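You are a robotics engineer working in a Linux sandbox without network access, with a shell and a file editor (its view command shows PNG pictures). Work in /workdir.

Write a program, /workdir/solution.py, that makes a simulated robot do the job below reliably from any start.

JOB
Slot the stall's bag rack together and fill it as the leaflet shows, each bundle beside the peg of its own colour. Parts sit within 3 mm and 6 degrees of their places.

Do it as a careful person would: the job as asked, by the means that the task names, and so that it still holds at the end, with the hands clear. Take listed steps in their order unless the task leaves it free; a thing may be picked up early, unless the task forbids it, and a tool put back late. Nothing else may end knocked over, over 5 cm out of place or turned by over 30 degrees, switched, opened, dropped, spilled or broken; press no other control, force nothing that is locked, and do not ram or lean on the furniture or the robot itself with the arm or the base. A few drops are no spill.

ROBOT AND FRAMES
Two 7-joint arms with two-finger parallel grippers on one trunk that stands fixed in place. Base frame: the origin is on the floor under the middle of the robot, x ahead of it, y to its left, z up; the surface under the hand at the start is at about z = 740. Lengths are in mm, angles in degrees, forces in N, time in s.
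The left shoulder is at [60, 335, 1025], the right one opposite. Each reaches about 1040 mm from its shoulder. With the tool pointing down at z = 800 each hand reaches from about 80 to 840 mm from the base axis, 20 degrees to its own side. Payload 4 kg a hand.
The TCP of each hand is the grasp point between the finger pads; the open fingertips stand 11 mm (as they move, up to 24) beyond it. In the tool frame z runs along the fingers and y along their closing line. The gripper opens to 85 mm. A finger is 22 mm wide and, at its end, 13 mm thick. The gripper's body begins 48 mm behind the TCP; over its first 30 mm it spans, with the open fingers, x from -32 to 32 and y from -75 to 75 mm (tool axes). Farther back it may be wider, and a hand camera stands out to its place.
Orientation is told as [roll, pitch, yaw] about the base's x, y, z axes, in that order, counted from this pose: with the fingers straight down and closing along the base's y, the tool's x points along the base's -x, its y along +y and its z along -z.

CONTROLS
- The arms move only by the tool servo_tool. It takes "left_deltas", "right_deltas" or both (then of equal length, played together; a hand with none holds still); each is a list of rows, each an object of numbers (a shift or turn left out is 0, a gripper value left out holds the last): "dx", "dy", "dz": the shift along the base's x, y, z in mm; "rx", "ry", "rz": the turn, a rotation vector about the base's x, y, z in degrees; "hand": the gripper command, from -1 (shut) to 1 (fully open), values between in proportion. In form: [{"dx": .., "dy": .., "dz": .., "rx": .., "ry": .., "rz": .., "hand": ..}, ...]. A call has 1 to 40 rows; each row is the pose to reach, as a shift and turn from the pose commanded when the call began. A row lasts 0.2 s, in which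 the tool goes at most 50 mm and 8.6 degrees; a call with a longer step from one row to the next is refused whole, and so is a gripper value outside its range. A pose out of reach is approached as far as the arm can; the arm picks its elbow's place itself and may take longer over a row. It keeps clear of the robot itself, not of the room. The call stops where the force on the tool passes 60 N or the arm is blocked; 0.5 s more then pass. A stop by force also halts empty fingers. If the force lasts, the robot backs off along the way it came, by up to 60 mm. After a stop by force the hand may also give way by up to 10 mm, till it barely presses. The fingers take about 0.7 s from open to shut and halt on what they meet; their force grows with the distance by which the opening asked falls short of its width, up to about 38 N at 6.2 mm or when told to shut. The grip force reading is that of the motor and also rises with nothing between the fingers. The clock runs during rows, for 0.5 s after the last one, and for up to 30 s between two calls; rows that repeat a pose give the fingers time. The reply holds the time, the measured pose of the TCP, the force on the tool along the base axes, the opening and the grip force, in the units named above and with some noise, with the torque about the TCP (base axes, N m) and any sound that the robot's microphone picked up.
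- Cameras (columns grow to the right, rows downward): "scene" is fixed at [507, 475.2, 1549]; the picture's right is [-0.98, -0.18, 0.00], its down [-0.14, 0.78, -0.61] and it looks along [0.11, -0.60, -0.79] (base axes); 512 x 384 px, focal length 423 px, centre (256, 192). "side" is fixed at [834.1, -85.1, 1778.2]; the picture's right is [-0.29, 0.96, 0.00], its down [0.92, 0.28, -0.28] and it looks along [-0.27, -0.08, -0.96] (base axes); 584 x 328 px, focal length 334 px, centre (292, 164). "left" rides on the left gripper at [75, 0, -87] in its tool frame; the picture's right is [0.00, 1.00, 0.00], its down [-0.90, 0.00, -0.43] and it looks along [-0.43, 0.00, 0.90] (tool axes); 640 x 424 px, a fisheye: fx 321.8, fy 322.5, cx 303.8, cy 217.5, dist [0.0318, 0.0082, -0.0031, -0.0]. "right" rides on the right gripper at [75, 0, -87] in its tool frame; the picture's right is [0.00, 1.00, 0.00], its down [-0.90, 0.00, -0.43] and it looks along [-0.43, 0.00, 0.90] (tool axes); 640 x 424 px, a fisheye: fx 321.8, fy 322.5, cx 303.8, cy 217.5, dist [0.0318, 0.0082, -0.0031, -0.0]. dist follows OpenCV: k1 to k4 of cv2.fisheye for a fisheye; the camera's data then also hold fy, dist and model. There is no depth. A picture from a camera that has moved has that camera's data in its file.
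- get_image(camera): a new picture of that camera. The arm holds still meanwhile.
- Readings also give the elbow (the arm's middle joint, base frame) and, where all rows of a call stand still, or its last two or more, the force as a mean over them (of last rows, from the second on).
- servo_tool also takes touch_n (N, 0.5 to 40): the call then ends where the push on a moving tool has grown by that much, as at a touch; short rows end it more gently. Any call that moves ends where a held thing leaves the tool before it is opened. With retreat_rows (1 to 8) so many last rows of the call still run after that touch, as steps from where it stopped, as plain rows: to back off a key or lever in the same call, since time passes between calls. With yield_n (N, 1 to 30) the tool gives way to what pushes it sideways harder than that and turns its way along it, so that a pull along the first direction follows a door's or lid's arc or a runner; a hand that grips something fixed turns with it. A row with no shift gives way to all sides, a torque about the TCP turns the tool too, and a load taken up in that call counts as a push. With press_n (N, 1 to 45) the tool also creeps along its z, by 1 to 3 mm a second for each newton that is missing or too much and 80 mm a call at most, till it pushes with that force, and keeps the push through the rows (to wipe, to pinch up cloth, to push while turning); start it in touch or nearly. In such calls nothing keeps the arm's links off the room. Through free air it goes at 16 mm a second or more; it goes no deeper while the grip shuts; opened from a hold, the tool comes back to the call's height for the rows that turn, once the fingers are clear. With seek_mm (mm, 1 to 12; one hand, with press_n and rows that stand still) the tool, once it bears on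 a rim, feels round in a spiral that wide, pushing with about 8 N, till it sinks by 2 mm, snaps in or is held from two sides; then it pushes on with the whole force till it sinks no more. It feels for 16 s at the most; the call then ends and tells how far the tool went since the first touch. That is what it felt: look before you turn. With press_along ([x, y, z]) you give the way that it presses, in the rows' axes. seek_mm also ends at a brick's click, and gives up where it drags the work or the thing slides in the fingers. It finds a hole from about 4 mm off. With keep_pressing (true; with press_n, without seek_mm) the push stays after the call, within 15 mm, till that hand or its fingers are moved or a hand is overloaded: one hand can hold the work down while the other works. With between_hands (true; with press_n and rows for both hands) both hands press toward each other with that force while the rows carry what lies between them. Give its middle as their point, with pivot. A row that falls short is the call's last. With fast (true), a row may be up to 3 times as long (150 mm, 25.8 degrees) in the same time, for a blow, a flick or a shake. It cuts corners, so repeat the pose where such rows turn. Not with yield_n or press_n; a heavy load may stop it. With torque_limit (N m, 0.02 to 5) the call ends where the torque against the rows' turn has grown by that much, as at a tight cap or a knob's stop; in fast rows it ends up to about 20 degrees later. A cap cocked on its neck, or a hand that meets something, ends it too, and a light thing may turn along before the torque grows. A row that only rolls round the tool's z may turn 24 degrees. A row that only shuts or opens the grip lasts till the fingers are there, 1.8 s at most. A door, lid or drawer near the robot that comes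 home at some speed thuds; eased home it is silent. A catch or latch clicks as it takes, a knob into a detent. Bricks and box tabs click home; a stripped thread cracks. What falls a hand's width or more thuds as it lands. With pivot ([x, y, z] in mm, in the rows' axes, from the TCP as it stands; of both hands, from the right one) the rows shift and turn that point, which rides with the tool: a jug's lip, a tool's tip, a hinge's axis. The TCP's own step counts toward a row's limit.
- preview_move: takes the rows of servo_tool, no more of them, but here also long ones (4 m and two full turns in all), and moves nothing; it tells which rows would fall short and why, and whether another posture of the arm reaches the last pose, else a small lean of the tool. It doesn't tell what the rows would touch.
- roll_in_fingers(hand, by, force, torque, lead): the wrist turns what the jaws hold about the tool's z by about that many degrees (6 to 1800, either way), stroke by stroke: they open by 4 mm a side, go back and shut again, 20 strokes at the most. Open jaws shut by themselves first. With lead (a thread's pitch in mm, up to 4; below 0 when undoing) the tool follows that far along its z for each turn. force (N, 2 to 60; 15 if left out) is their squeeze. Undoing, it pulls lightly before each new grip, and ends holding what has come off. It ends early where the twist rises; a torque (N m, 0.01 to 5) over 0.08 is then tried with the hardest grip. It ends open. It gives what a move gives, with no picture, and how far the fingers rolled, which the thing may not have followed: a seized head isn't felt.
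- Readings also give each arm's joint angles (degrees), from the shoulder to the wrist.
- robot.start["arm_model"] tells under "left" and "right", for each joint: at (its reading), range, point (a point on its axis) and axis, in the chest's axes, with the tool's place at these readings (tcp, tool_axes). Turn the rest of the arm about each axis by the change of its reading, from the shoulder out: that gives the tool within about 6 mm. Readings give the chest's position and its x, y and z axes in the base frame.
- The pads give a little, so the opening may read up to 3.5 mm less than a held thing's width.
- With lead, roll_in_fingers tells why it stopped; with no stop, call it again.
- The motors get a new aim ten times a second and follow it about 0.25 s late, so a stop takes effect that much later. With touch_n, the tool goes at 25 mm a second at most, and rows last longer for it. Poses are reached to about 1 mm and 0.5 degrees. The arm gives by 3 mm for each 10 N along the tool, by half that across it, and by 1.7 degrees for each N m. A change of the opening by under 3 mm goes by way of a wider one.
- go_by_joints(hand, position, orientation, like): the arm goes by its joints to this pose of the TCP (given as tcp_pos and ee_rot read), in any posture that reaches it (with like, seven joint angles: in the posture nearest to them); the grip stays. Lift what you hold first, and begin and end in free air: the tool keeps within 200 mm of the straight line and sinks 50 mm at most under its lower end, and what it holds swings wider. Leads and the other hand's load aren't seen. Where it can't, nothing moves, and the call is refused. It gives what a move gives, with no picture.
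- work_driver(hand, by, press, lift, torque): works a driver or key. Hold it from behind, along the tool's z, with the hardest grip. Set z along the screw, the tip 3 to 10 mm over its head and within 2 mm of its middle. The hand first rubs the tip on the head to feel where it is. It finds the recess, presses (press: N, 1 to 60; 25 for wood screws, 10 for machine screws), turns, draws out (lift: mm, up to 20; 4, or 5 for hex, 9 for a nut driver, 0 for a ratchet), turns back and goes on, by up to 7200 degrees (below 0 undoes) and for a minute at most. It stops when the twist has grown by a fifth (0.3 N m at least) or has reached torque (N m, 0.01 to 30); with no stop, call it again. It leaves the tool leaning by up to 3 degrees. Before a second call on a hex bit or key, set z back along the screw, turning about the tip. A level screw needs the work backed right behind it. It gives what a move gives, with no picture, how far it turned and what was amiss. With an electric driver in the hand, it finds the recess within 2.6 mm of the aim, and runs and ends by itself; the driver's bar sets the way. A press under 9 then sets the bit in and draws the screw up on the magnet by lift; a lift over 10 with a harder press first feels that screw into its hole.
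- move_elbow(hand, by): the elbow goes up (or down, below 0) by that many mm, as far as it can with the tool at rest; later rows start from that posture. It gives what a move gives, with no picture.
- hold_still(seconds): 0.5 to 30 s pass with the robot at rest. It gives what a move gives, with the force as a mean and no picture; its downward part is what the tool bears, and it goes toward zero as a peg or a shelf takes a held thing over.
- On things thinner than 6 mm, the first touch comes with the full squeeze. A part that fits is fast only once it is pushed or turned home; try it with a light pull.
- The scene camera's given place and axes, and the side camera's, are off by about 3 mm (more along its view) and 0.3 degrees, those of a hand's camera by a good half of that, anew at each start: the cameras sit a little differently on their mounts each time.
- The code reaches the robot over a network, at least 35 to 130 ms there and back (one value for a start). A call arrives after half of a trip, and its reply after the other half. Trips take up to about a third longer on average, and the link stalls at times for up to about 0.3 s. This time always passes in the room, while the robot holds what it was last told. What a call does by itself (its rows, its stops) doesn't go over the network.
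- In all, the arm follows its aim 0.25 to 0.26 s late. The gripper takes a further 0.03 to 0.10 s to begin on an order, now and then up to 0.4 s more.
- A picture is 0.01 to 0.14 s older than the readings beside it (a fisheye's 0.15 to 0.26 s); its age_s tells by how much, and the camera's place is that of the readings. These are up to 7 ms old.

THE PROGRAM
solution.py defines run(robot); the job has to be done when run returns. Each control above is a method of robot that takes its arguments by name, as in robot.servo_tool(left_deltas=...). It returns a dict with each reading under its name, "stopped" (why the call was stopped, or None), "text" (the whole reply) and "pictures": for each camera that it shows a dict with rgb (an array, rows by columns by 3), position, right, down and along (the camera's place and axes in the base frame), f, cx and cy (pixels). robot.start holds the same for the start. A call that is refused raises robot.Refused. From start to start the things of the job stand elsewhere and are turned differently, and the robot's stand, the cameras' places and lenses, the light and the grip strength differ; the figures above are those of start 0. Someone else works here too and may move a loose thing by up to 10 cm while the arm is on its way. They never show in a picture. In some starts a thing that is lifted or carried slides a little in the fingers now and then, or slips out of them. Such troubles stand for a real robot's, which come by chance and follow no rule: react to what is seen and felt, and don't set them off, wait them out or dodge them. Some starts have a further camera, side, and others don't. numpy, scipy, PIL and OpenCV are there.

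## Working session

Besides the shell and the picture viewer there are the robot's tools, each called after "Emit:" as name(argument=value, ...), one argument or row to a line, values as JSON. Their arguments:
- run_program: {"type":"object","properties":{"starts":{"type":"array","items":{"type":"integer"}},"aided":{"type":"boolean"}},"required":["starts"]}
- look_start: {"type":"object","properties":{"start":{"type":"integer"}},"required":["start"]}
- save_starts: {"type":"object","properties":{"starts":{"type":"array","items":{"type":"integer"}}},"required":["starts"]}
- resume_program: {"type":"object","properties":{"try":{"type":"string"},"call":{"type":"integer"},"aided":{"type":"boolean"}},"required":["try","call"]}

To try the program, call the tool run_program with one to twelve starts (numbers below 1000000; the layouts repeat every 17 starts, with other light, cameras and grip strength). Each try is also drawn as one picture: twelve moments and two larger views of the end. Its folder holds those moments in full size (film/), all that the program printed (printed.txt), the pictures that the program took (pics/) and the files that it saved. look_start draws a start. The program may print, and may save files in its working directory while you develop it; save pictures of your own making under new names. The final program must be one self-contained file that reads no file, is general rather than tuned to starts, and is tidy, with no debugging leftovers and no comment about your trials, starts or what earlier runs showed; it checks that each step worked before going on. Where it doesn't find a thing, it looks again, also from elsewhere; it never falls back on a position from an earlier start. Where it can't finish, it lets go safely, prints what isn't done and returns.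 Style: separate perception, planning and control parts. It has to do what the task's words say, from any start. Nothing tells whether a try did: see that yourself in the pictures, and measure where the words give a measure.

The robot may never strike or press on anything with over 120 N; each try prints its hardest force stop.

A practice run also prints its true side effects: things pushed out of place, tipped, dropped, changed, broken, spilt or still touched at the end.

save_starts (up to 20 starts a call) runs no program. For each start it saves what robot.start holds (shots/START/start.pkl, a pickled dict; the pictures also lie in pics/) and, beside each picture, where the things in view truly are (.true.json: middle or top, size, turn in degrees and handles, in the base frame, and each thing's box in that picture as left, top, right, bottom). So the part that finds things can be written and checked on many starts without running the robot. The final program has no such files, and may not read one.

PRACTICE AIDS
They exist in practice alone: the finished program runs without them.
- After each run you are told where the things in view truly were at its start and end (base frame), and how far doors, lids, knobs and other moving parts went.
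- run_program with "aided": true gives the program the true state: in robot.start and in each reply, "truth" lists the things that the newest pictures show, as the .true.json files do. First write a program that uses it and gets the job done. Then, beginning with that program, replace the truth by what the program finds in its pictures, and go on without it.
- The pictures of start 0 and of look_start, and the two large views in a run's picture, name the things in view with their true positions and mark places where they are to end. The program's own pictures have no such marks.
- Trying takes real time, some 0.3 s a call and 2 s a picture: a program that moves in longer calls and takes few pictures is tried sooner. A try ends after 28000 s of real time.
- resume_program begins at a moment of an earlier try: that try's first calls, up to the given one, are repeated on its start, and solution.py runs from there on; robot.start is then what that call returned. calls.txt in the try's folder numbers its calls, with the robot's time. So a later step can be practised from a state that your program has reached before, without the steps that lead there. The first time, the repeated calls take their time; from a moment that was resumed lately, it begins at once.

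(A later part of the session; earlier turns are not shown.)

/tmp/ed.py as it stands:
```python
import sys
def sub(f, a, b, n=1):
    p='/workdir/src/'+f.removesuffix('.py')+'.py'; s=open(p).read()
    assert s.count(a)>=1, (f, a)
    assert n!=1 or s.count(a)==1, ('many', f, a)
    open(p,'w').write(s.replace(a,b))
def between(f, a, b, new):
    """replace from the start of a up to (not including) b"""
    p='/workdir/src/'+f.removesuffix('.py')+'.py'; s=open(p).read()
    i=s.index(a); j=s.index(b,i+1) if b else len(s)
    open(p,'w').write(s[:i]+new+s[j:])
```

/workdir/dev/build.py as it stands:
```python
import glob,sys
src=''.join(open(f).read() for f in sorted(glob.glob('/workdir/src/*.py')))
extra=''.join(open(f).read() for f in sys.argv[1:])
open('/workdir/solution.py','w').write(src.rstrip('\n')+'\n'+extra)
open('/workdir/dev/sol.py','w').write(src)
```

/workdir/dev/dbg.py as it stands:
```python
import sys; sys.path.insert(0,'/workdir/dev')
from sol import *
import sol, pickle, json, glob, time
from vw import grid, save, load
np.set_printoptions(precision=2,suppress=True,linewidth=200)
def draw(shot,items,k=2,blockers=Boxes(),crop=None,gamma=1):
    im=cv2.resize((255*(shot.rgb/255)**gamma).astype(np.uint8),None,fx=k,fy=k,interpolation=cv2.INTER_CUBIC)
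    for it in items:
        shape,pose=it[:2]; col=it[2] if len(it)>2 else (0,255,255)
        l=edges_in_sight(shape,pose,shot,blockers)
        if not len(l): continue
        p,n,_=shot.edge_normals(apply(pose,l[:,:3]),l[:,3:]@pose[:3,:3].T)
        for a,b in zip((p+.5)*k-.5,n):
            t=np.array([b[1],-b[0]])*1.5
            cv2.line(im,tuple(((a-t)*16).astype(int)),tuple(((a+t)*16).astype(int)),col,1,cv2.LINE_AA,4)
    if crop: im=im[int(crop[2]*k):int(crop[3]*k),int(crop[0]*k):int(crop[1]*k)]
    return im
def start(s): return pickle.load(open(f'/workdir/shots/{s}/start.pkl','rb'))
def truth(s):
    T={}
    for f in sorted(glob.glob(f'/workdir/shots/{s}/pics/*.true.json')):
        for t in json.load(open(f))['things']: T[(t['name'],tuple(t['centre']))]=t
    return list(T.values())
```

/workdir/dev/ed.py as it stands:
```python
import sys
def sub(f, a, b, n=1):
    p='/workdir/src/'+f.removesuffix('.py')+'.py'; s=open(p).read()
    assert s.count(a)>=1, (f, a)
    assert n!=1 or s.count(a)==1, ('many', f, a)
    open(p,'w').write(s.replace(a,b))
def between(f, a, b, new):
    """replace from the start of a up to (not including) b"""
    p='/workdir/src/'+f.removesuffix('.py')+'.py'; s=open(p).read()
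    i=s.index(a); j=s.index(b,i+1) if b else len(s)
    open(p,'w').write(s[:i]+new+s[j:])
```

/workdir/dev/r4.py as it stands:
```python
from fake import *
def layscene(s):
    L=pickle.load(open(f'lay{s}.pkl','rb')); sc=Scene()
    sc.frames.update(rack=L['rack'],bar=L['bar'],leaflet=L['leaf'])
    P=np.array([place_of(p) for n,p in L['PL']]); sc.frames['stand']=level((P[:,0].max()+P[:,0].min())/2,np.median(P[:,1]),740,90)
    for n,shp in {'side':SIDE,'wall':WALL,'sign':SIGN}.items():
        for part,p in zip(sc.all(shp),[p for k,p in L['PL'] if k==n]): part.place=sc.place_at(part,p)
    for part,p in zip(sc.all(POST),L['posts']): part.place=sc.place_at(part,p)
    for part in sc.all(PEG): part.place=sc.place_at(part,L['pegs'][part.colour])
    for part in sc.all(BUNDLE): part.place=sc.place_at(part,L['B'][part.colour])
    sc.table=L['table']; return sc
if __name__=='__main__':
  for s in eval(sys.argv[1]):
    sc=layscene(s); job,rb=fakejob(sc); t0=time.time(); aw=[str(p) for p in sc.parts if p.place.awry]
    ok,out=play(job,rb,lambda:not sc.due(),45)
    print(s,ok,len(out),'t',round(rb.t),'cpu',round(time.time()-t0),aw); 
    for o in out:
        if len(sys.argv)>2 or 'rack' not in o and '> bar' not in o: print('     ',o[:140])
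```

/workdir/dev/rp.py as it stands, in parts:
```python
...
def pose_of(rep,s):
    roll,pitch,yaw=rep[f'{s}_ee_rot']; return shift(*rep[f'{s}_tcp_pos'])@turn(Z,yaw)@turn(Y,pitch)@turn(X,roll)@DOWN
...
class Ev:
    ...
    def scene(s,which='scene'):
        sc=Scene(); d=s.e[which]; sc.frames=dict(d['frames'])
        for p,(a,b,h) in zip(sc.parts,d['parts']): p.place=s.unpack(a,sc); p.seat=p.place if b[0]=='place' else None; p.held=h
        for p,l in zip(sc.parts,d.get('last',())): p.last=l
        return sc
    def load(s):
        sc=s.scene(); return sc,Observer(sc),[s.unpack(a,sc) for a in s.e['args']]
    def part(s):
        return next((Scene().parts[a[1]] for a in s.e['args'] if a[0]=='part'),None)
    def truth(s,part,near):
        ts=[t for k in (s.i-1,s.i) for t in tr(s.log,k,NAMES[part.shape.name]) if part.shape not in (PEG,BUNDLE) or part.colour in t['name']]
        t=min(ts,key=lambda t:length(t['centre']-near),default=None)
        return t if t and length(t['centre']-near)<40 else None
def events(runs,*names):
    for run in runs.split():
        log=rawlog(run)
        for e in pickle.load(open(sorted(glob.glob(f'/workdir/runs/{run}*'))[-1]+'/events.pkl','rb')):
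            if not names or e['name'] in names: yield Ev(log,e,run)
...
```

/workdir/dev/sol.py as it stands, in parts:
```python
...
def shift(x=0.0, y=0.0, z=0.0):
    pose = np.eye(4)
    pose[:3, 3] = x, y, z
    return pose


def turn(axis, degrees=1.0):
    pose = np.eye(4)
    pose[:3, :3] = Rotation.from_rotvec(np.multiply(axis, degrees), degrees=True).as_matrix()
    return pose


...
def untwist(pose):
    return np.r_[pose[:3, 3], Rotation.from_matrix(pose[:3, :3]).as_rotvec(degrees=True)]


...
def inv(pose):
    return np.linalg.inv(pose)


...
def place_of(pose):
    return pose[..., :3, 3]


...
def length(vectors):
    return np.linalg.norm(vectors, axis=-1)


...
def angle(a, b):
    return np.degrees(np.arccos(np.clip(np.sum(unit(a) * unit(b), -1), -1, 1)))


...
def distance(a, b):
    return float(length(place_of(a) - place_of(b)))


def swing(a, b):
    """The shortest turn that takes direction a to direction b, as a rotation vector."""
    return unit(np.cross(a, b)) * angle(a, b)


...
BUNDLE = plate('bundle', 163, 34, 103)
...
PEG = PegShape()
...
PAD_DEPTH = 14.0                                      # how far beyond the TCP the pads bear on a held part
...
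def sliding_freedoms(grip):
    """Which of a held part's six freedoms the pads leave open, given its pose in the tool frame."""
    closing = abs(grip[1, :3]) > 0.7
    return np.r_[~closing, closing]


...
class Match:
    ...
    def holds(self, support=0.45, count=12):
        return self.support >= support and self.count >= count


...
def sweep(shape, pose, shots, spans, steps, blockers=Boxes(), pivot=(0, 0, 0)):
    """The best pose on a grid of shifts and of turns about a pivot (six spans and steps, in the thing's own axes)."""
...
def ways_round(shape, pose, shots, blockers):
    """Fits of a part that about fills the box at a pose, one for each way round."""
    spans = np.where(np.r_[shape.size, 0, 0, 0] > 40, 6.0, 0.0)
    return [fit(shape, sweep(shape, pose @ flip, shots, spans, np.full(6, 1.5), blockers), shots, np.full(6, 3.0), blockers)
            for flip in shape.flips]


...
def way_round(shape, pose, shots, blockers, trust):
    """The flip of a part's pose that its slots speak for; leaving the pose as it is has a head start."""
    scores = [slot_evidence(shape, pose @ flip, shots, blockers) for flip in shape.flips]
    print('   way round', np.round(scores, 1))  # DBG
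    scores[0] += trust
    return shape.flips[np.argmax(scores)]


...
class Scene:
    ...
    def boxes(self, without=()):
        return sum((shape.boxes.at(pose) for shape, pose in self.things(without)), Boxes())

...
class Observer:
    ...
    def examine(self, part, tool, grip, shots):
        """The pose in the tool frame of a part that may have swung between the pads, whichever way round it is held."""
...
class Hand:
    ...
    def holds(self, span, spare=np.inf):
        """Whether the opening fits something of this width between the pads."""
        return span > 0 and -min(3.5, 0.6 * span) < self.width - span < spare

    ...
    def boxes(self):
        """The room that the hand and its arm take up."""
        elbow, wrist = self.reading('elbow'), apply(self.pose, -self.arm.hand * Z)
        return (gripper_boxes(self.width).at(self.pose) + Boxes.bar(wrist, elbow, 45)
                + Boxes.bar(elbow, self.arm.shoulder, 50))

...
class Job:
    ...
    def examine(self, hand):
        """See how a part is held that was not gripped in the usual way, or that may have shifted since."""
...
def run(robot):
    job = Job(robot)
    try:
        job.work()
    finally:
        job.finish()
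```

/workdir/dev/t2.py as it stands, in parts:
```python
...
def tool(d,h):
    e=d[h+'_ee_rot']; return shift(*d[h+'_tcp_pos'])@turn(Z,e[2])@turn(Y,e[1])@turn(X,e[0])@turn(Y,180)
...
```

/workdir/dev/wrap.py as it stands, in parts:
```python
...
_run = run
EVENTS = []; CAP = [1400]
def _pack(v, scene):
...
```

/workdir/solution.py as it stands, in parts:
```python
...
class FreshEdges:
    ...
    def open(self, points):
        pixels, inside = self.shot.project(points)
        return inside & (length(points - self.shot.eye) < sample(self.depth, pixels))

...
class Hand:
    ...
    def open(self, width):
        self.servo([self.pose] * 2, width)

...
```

View /workdir/v/a.png

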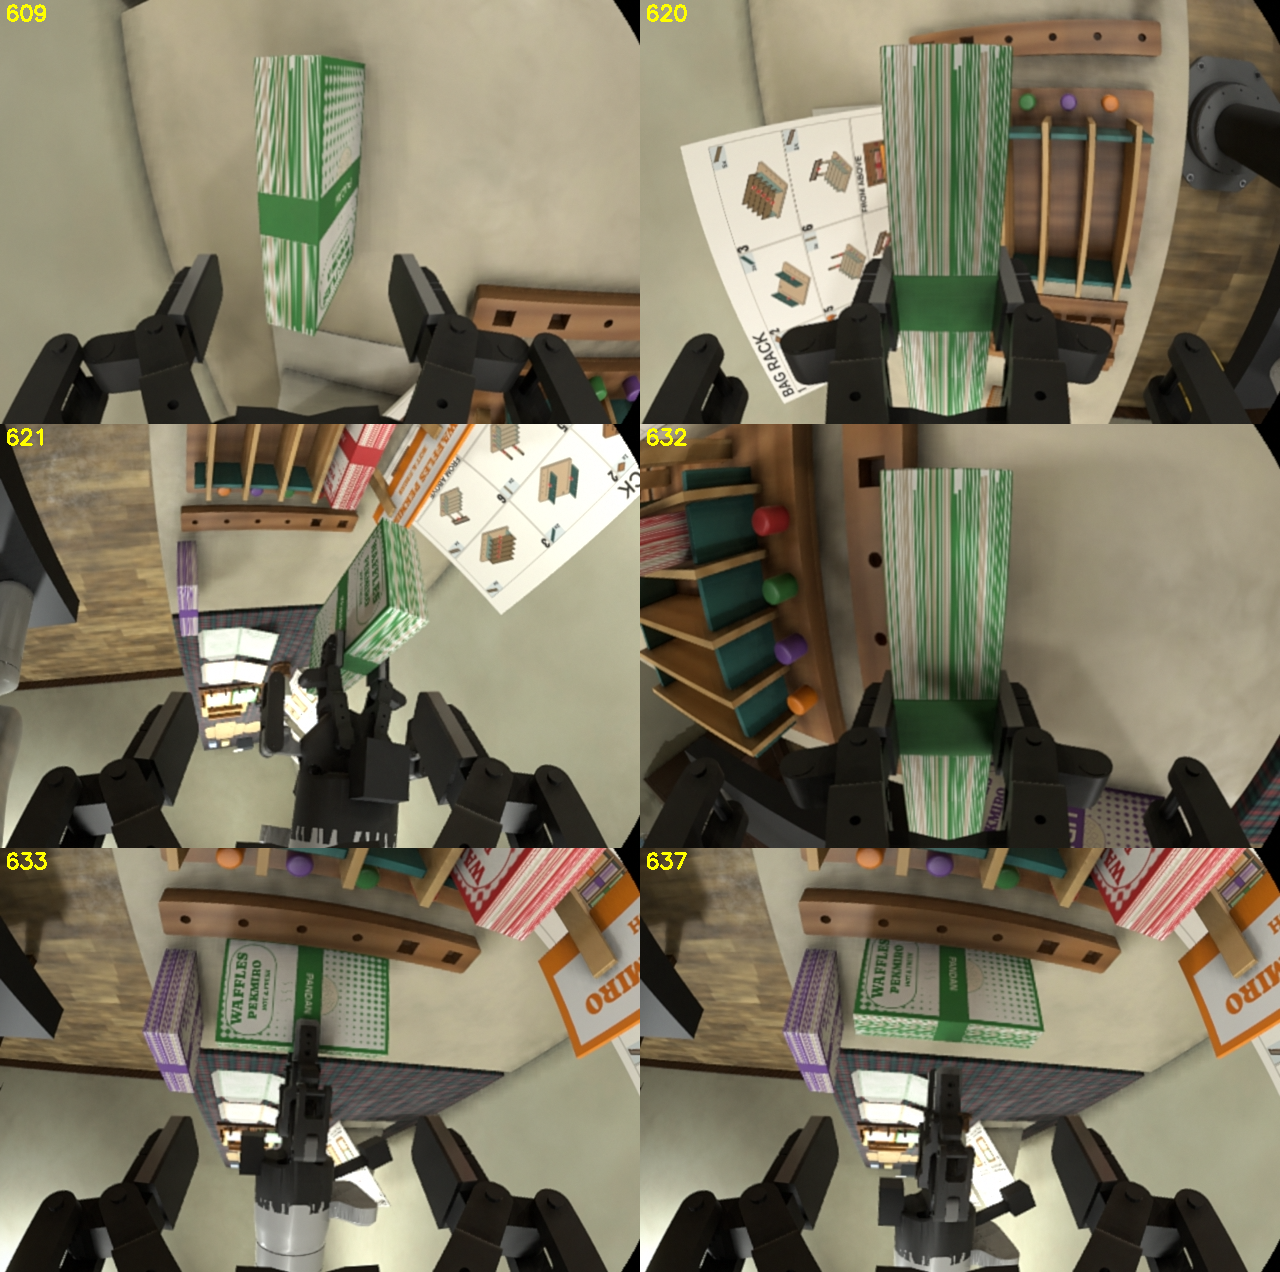

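```bash
cd /workdir/dev; export OMP_NUM_THREADS=1; grep -n "def ways_round" -B1 -A28 ../src/3*.py | cut -d- -f3- | cut -c1-140; cat > cx.py <<'E'
from rp import *
for e in events(sys.argv[1],'examine'):
    sc,ob,args=e.load(); part,tool,grip=args[:3]
    if part.shape is PEG: continue
    side=[s for s in ('left','right') if any(distance(pose_of(e.log[k][2],s),tool)<5 for k in range(e.i-3,e.i) if e.log[k][0]!='get_image')][0]
    w=[e.log[k][2][side+'_width'] for k in range(e.i-3,e.i) if e.log[k][0]!='get_image'][-1]
    lines=[]; sol.print=lambda *a,**k: lines.append(a)
    t=time.time(); g=ob.examine(*args[:4],*([w] if 'width' in ob.examine.__code__.co_varnames else [])); t=time.time()-t
    T=e.truth(part,place_of(tool@grip)); p=tool@g
    lean=angle(p[:3,2],Z)
    print(e.run[1:3]+e.run[9:],e.i,part,w,'skew %.0f'%min(angle(grip[:3,abs(grip[1,:3]).argmax()],s*Y) for s in(1,-1)),'%.1fs'%t,[l[3][0] if len(l)>3 else l for l in lines if 'examine' in l[0]],untwist(inv(grip)@g).round(0),T and ('err %.1f %.0f'%(length(T['centre']-place_of(p)),min(abs(lean-T['tilt']),abs(180-lean-T['tilt'])))))
E
R="$(cd ../runs; ls -d 018_* 019_* 020_* 021_* 023_* |tr '\n' ' ')"; python3 cx.py "$R" 2>&1 | tee /tmp/cx0.txt | cut -c1-150
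```

```text
../src/37_fallen.py:118:def ways_round(shape, pose, shots, blockers):
    """Fits of a part that about fills the box at a pose, one for each way round."""
    spans = np.where(np.r_[shape.size, 0, 0, 0] > 40, 6.0, 0.0)
    return [fit(shape, sweep(shape, pose @ flip, shots, spans, np.full(6, 1.5), blockers), shots, np.full(6, 3.0), blockers)
            for flip in shape.flips]


def slot_evidence(shape, pose, shots, blockers):
    """How far the pictures speak for those of a part's edges that tell which way round it is."""
    total = 0.0
    for shot in shots:
        lines = edges_in_sight(shape, pose, shot, blockers)
        lines = lines[(abs(lines[:, :3]) > shape.size / 2 - 0.01).sum(1) < 2]
        if len(lines):
            pixels, normals, _ = shot.edge_normals(apply(pose, lines[:, :3]), lines[:, 3:] @ pose[:3, :3].T)
            total += np.sum(shot.nearest_edges(pixels, normals, 1.5)[1] - 0.3)
    return total


def way_round(shape, pose, shots, blockers, trust):
    """The flip of a part's pose that its slots speak for; leaving the pose as it is has a head start."""
    scores = [slot_evidence(shape, pose @ flip, shots, blockers) for flip in shape.flips]
    print('   way round', np.round(scores, 1))  # DBG
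    scores[0] += trust
    return shape.flips[np.argmax(scores)]


def find_in_any_pose(shape, colour, shots, known, near, least):
    """A plate, post or bundle however it lies, from the edges that the known things leave unexplained."""
1860 264 wall 64.2 skew 0 0.1s [0.79] [ 1. -0. -0.  0. -0.  1.] err 1.6 0
1868 236 wall 63.6 skew 0 0.1s [0.69] [ 5.  0. -0.  1.  0.  0.] err 5.5 0
1868 405 wall 63.7 skew 0 0.1s [0.85] [-1.  3. -0.  0. -0. -2.] err 3.1 0
1870 106 side 67.8 skew 0 0.2s [0.69] [-1.  2.  0.  1.  0.  0.] err 0.9 0
1870 628 sign 69.9 skew 0 0.1s [0.8] [ 1.  0.  1.  0. -1. -0.] err 0.4 0
1873 277 wall 6.2 skew 0 0.2s [0.8] [ 0.  0.  1. -0. -0. -0.] err 0.1 0
1876 164 side 67.7 skew 0 0.2s [0.56] [-0. -0.  0. -0.  0.  1.] err 2.7 0
1876 696 sign 4.0 skew 0 0.2s [0.8] [ 1.  0.  3.  1.  1. -0.] err 3.4 1
1878 293 side 68.1 skew 0 0.1s [0.72] [-1. -3.  0.  0. -0.  1.] err 1.4 0
1880 498 wall 5.9 skew 0 0.1s [0.83] [ 1.  0.  1.  0. -0. -0.] err 1.3 0
1880 1016 post 16.1 skew 0 0.2s [0.88] [ 0. -2.  3. -0.  1.  0.] err 1.0 0
1880 1136 sign 3.8 skew 0 0.1s [0.78] [-1. -0. -1.  0.  1. -0.] err 0.8 0
1880 1211 sign 3.7 skew 0 0.1s [0.84] [-1.  0. -1.  0.  0.  0.] err 0.9 0
1880 1287 sign 3.8 skew 0 0.2s [0.75] [ 1.  0. -1. -0.  0.  0.] err 1.5 0
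1880 1400 sign 4.0 skew 0 0.2s [0.79] [ 1. -0. -2. -0. -0. -0.] err 1.5 0
1989 784 green bundle 34.1 skew 21 0.2s [0.63] [ -3. -13.  -3. -21.  -2.   0.] err 2.8 1
1991 128 side 6.1 skew 0 0.2s [0.33] [0. 0. 0. 0. 0. 0.] err 12.0 0
1991 163 side 6.3 skew 0 0.2s [0.66] [-0. -2.  0. -1. -0.  1.] err 1.7 1
1991 329 wall 5.8 skew 0 0.2s [0.8] [-1.  1.  1. -1.  0.  0.] err 2.2 2
1991 375 wall 5.9 skew 0 0.2s [0.83] [-2. -1. -1. -1. -0.  0.] err 1.3 1
1995 867 post 16.2 skew 0 0.3s [0.85] [ 0. -0. -0.  0.  0.  0.] err 0.6 0
20106 617 green bundle 33.9 skew 21 0.2s [0.85] [  1. -13.  -3. -20.   0.  -0.] err 1.1 0
20116 578 post 16.1 skew 0 0.3s [0.83] [-1.  1.  0.  0.  0. -2.] err 2.7 0
20118 429 wall 6.2 skew 0 0.2s [0.64] [ 9. -1.  1.  0. -1. -1.] err 6.3 1
21125 174 side 5.9 skew 0 0.2s [0.74] [ 2. -0.  2. -0. -0. -0.] err 1.0 0
21125 236 side 5.9 skew 0 0.2s [0.71] [ 3. -0.  1. -1. -1.  0.] err 1.4 1
21132 401 post 16.1 skew 0 0.3s [0.88] [ 2.  0.  0. -0. -2.  0.] err 1.4 0
21132 603 orange bundle 34.0 skew 0 0.2s [0.82] [-0. -2. -2. -0.  1. -2.] err 0.8 1
23123 621 green bundle 34.0 skew 21 0.2s [0.39] [ 0.  0.  0.  0. -0. -0.] err 12.7 21
23128 478 red bundle 34.0 skew 0 0.2s [0.41] [ 0.  0.  0. -0.  0.  0.] None
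23128 482 red bundle 34.0 skew 0 0.1s [0.48] [-4. -0.  0. -0.  5.  0.] None
23128 538 red bundle 34.0 skew 0 0.2s [0.63] [ 3.  1. -2.  1. -2. -1.] None
23128 577 green bundle 34.0 skew 12 0.2s [0.78] [  0.  -7.   1. -13.  -0.  -0.] err 1.4 0
23134 810 sign 3.9 skew 0 0.1s [0.5] [-3.  1.  1.  0.  9. -0.] err 6.5 6
23134 860 sign 3.9 skew 0 0.1s [0.86] [-5. -0.  2.  0. -0.  0.] err 1.5 1
23134 925 sign 4.0 skew 1 0.1s [0.79] [ 4. -0. -0. -0.  1.  0.] err 1.3 0
23134 1031 sign 4.0 skew 0 0.1s [0.73] [  -2.    0.   -0. -179.    0.    6.] err 2.8 0
23134 1079 post 16.3 skew 0 0.2s [0.86] [ 0. -0.  2. -1.  0. -1.] err 1.0 1
23134 1131 post 16.3 skew 1 0.2s [0.51] [ 0. -2. -1.  1. -0.  4.] err 1.2 0
23134 1196 post 16.0 skew 0 0.2s [0.69] [-1.  1.  5.  1.  1. -1.] err 1.9 1
23134 1229 sign 4.1 skew 0 0.2s [0.83] [ 0.  0.  0. -1.  1.  0.] err 1.6 1
23134 1275 post 16.0 skew 0 0.2s [0.73] [-0. -1. -0.  1. -0. -0.] err 1.2 1
23134 1379 sign 3.8 skew 1 0.1s [0.48] [ -6.  -0. -17.  -0.  21.   0.] err 5.0 4
```

```bash
cd /workdir/dev; export OMP_NUM_THREADS=1; cat > _e.py <<'E'
from ed import *
between('45_observe','''    def examine(self''','''        if shape is BUNDLE and grip[2, 2] > 0:''','''    def examine(self, part, tool, grip, shots):
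        """The pose in the tool frame of a part that may have swung between the pads, whichever way round it is held.

        Unless the pictures tell otherwise, the pads have squared it up.
        """
        shape, blockers = part.shape, self.scene.boxes([part])
        if shape is not PEG:
            pads, across = shift(z=PAD_DEPTH), abs(grip[1, :3]).argmax()
            skew = swing(grip[:3, across] * np.sign(grip[1, across]), Y)
            starts = [pads @ turn(skew) @ inv(pads) @ grip] + [grip] * bool(length(skew) > 3)
            spans, grip, found = np.where(sliding_freedoms(grip), (12, 12, 12, 44, 44, 44), 0), starts[0], []
            for start in starts:
                guess = sweep(shape, tool @ start, shots, spans, (3, 3, 3, 2, 2, 2), blockers, place_of(inv(start) @ pads))
                found += zip(ways_round(shape, guess, shots, blockers), shape.flips)
            match, flip = max(found, key=lambda pair: pair[0].support)
            print('   examine', part, 0, (round(match.support, 2), match.count, untwist(inv(tool @ grip @ flip) @ match.pose).round(1)))  # DBG
            if match.holds(0.45, 30):
                pose = match.pose @ inv(flip)
                grip = inv(tool) @ pose @ way_round(shape, pose, shots, blockers, 1.5)
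''')
E
python3 _e.py; python3 build.py wrap.py; R="$(cd ../runs; ls -d 018_* 019_* 020_* 021_* 023_* |tr '\n' ' ')"; python3 cx.py "$R" > /tmp/cx1.txt 2>&1; paste -d'|' <(sed -E 's/.*(s \[[0-9.]+\]).*\] ?(.*)$/\1 \2/' /tmp/cx0.txt) /tmp/cx1.txt | cut -c1-150
```

```text
s [0.79] err 1.6 0|1860 264 wall 64.2 skew 0 0.6s [0.79] [ 1. -0. -0.  0. -0.  1.] err 1.6 0
s [0.69] err 5.5 0|1868 236 wall 63.6 skew 0 0.2s [0.75] [ 9.  0.  0. -1.  0. -0.] err 9.6 1
s [0.85] err 3.1 0|1868 405 wall 63.7 skew 0 0.1s [0.85] [-1.  3. -0.  0. -0. -2.] err 3.1 0
s [0.69] err 0.9 0|1870 106 side 67.8 skew 0 0.3s [0.69] [-1.  2.  0.  1.  0.  0.] err 0.9 0
s [0.8] err 0.4 0|1870 628 sign 69.9 skew 0 0.5s [0.8] [ 1.  0.  1.  0. -1. -0.] err 0.4 0
s [0.8] err 0.1 0|1873 277 wall 6.2 skew 0 0.5s [0.8] [ 0.  0.  1. -0. -0. -0.] err 0.1 0
s [0.56] err 2.7 0|1876 164 side 67.7 skew 0 0.4s [0.74] [-1.  2.  0. -0.  0. -1.] err 0.8 0
s [0.8] err 3.4 1|1876 696 sign 4.0 skew 0 0.4s [0.8] [ 1.  0.  3.  1.  1. -0.] err 3.4 1
s [0.72] err 1.4 0|1878 293 side 68.1 skew 0 0.4s [0.83] [-1. -3.  0. -1. -0.  0.] err 0.7 1
s [0.83] err 1.3 0|1880 498 wall 5.9 skew 0 0.4s [0.83] [ 1.  0.  1.  0. -0. -0.] err 1.3 0
s [0.88] err 1.0 0|1880 1016 post 16.1 skew 0 0.5s [0.88] [ 0. -1.  3. -0.  1.  0.] err 1.0 0
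s [0.78] err 0.8 0|1880 1136 sign 3.8 skew 0 0.4s [0.78] [-1. -0. -1.  0.  1. -0.] err 0.8 0
s [0.84] err 0.9 0|1880 1211 sign 3.7 skew 0 0.4s [0.84] [-1.  0. -1.  0.  0.  0.] err 0.9 0
s [0.75] err 1.5 0|1880 1287 sign 3.8 skew 0 0.3s [0.75] [ 1.  0. -1. -0.  0.  0.] err 1.5 0
s [0.79] err 1.5 0|1880 1400 sign 4.0 skew 0 0.3s [0.79] [ 1. -0. -2. -0. -0. -0.] err 1.5 0
s [0.63] err 2.8 1|1989 784 green bundle 34.1 skew 21 1.1s [0.71] [  1. -13.  -2. -21.  -3.   1.] err 2.1 1
s [0.33] err 12.0 0|1991 128 side 6.1 skew 0 0.5s [0.69] [ -2.  -1. -11.  -1.   0.  -0.] err 1.5 1
s [0.66] err 1.7 1|1991 163 side 6.3 skew 0 0.4s [0.66] [-0. -2.  0. -1. -0.  1.] err 1.7 1
s [0.8] err 2.2 2|1991 329 wall 5.8 skew 0 0.3s [0.8] [-1.  1.  1. -1.  0.  0.] err 2.2 2
s [0.83] err 1.3 1|1991 375 wall 5.9 skew 0 0.3s [0.85] [-2. -1. -1. -1. -0.  0.] err 1.3 1
s [0.85] err 0.6 0|1995 867 post 16.2 skew 0 0.4s [0.85] [ 0. -0. -0.  0.  0.  0.] err 0.6 0
s [0.85] err 1.1 0|20106 617 green bundle 33.9 skew 21 1.2s [0.82] [  2. -13.  -3. -20.  -0.   0.] err 1.5 1
s [0.83] err 2.7 0|20116 578 post 16.1 skew 0 0.5s [0.86] [-1.  1.  0.  0.  0. -2.] err 2.7 0
s [0.64] err 6.3 1|20118 429 wall 6.2 skew 0 0.3s [0.82] [14. -0. -0. -0. -0. -0.] err 2.0 0
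s [0.74] err 1.0 0|21125 174 side 5.9 skew 0 0.5s [0.74] [ 2. -0.  2. -0. -0. -0.] err 1.0 0
s [0.71] err 1.4 1|21125 236 side 5.9 skew 0 0.6s [0.71] [ 3. -0.  1. -1. -1.  0.] err 1.4 1
s [0.88] err 1.4 0|21132 401 post 16.1 skew 0 0.4s [0.88] [ 3.  0.  0. -0. -2.  0.] err 1.5 0
s [0.82] err 0.8 1|21132 603 orange bundle 34.0 skew 0 0.3s [0.82] [-0. -2. -2. -0.  1. -2.] err 0.8 1
s [0.39] err 12.7 21|23123 621 green bundle 34.0 skew 21 0.9s [0.68] [ -4. -14.  -6. -21.  -2.   1.] err 5.1 0
s [0.41] None|23128 478 red bundle 34.0 skew 0 0.4s [0.38] [ 0. -0.  0. -0. -0.  0.] None
s [0.48] None|23128 482 red bundle 34.0 skew 0 0.1s [0.45] [-2. -0. 14. -0. 22.  0.] None
s [0.63] None|23128 538 red bundle 34.0 skew 0 0.3s [0.68] [ 3.  1. -2.  1. -2. -1.] None
s [0.78] err 1.4 0|23128 577 green bundle 34.0 skew 12 0.8s [0.78] [  0.  -7.   1. -13.  -0.  -0.] err 1.4 0
s [0.5] err 6.5 6|23134 810 sign 3.9 skew 0 0.4s [0.82] [-5.  1.  9.  0.  3. -0.] err 4.5 0
s [0.86] err 1.5 1|23134 860 sign 3.9 skew 0 0.5s [0.86] [-4.  0.  2. -0. -0. -0.] err 1.7 1
s [0.79] err 1.3 0|23134 925 sign 4.0 skew 1 0.4s [0.79] [ 4. -0. -0. -0.  1.  0.] err 1.3 0
s [0.73] err 2.8 0|23134 1031 sign 4.0 skew 0 0.4s [0.69] [ 5.  0. -2.  1. -2. -0.] err 5.0 1
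s [0.86] err 1.0 1|23134 1079 post 16.3 skew 0 0.3s [0.9] [ 0. -0.  2. -0.  0. -1.] err 1.1 0
s [0.51] err 1.2 0|23134 1131 post 16.3 skew 1 0.4s [0.89] [ 0. -2. -1.  1. -0.  4.] err 1.7 0
s [0.69] err 1.9 1|23134 1196 post 16.0 skew 0 0.3s [0.69] [-1.  1.  5.  1.  1. -1.] err 1.9 1
s [0.83] err 1.6 1|23134 1229 sign 4.1 skew 0 0.4s [0.83] [ 0.  0.  0. -1.  1.  0.] err 1.6 1
s [0.73] err 1.2 1|23134 1275 post 16.0 skew 0 0.4s [0.73] [-0. -1. -0.  1. -0. -0.] err 1.2 1
s [0.48] err 5.0 4|23134 1379 sign 3.8 skew 1 0.5s [0.74] [ -9.  -0. -18.  -1.  18.   0.] err 1.8 1
```

```bash
cd /workdir/runs; ls -d 01[5-9]_* 02[013]_* | wc -l; grep -h "LOST" 01[5-9]_*/dbg.txt 02[013]_*/dbg.txt | sed -E 's/.*LOST ([a-z]+ )?([a-z]+) width.*/\2/' | sort | uniq -c; grep  "LOST.*bundle\|FOUND.*bundle\|bundle is not where it was$" 01[5-9]_*/dbg.txt 02[013]_*/dbg.txt | cut -c1-170; cd ../dev; sed -i 's/CAP = \[1400\]/CAP = [1150]/' wrap.py; python3 build.py wrap.py; export OMP_NUM_THREADS=1; (timeout 400 python3 -u r4.py "[4]" 2>&1 | tail -5 | cut -c1-200) & (timeout 400 python3 -u r4.py "[15]" 2>&1 | tail -5 | cut -c1-200); wait
```

```text
53
     22 bundle
     34 peg
     14 post
     13 side
     11 sign
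     25 wall
015_start38/dbg.txt:[570] LOST red bundle width 0.4 at [646.   5. 974.]
015_start38/dbg.txt:[634] LOST red bundle width 0.0 at [ 636.   22. 1061.]
015_start39/dbg.txt:[409] LOST red bundle width 0.0 at [ 389. -344. 1012.]
015_start39/dbg.txt:[473] LOST green bundle width 0.0 at [ 527. -112. 1012.]
015_start39/dbg.txt:[516] LOST purple bundle width 0.0 at [383.  33. 971.]
015_start39/dbg.txt:[563] LOST orange bundle width 0.0 at [ 444. -251.  998.]
015_start44/dbg.txt:[776] LOST red bundle width 0.0 at [555. 263. 937.]
017_start57/dbg.txt:[1392] LOST red bundle width 0.1 at [ 637. -368. 1014.]
017_start57/dbg.txt:[1665] LOST purple bundle width 0.1 at [583. -72. 973.]
017_start57/dbg.txt:[1701] FOUND purple bundle (array([583., -72., 814.]), array([-0.,  0.,  1.]), 'rack', False, 64)
017_start59/dbg.txt:[3326] LOST red bundle width 0.0 at [ 483. -368.  977.]
017_start64/dbg.txt:[717] LOST green bundle width 0.0 at [ 721. -283. 1000.]
017_start64/dbg.txt:[821] FOUND purple bundle (array([579., -72., 824.]), array([-0.12,  0.  ,  0.99]), 'table', True, 64)
017_start66/dbg.txt:[606] Setback: the purple bundle is not where it was
017_start66/dbg.txt:[639] LOST purple bundle width 0.1 at [598. -16. 972.]
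017_start66/dbg.txt:[675] FOUND purple bundle (array([600.,  22., 838.]), array([0.34, 0.  , 0.94]), 'table', True, 63)
017_start66/dbg.txt:[715] LOST purple bundle width 0.0 at [611. 282. 997.]
017_start66/dbg.txt:[749] FOUND purple bundle (array([603., 452., 756.]), array([0.01, 1.  , 0.  ]), 'table', True, 0)
017_start68/dbg.txt:[1708] LOST green bundle width 0.0 at [ 675. -273.  997.]
017_start68/dbg.txt:[1740] FOUND green bundle (array([ 685., -320.,  811.]), array([-0., -0.,  1.]), 'table', True, 0)
017_start68/dbg.txt:[1783] LOST purple bundle width 0.0 at [ 463. -486.  998.]
017_start68/dbg.txt:[1817] FOUND purple bundle (array([ 522., -473.,  757.]), array([-0.  , -1.  ,  0.01]), 'table', True, 70)
018_start70/dbg.txt:[736] LOST orange bundle width 0.2 at [ 551. -462.  998.]
020_start114/dbg.txt:[546] LOST purple bundle width 0.1 at [ 332. -449.  999.]
020_start116/dbg.txt:[686] LOST green bundle width 0.1 at [ 714. -317. 1044.]
020_start118/dbg.txt:[68] LOST red bundle width 0.0 at [ 419. -382.  973.]
021_start120/dbg.txt:[619] LOST green bundle width 0.0 at [ 799. -264. 1054.]
021_start121/dbg.txt:[549] LOST purple bundle width 0.0 at [ 377. -504. 1000.]
021_start124/dbg.txt:[419] Setback: the red bundle is not where it was
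021_start132/dbg.txt:[566] Setback: the purple bundle is not where it was
023_start128/dbg.txt:[525] FOUND red bundle (array([ 750., -288.,  804.]), array([-0.16, -0.01,  0.99]), 'table', True, 17)
023_start149/dbg.txt:[509] LOST purple bundle width 0.0 at [ 389. -382. 1044.]
15 True 20 t 715 cpu 43 []
      green bundle right w34 c12 pad[ 0  0 32] z[ 0.  -0.2 -1. ] y[ 0.   1.  -0.2] lean 12 o68
      green bundle right w34 c0 pad[ 0  0 32] z[ 0.  -0.2 -1. ] y[ 0.   1.  -0.2] -> table[ 770. -340.  792.]
      green peg right w0 c108 pad[-3  0 -4] z[ 1.  0. -0.] y[-0. -1. -0.] lean 0 o28
        SETBACK the green peg had to be laid down
      green peg right w8 c10 pad[  2   0 -24] z[-1.  0. -0.] y[0. 1. 0.] lean 0 o26
      green bundle right w34 c14 pad[ 0 -1 32] z[ 0.  -0.4 -0.9] y[ 0.   0.9 -0.4] lean 21 o68
      green bundle right w34 c0 pad[ 0 -1 32] z[ 0.  -0.4 -0.9] y[ 0.   0.9 -0.4] -> table[ 580. -240.  792.]
```

```bash
cd /workdir; rm -rf /tmp/slots; cp -r src dev/src_bak9; python3 dev/build.py dev/wrap.py; python3 -c "import ast;ast.parse(open('solution.py').read())"
```

```text
(no output)
```

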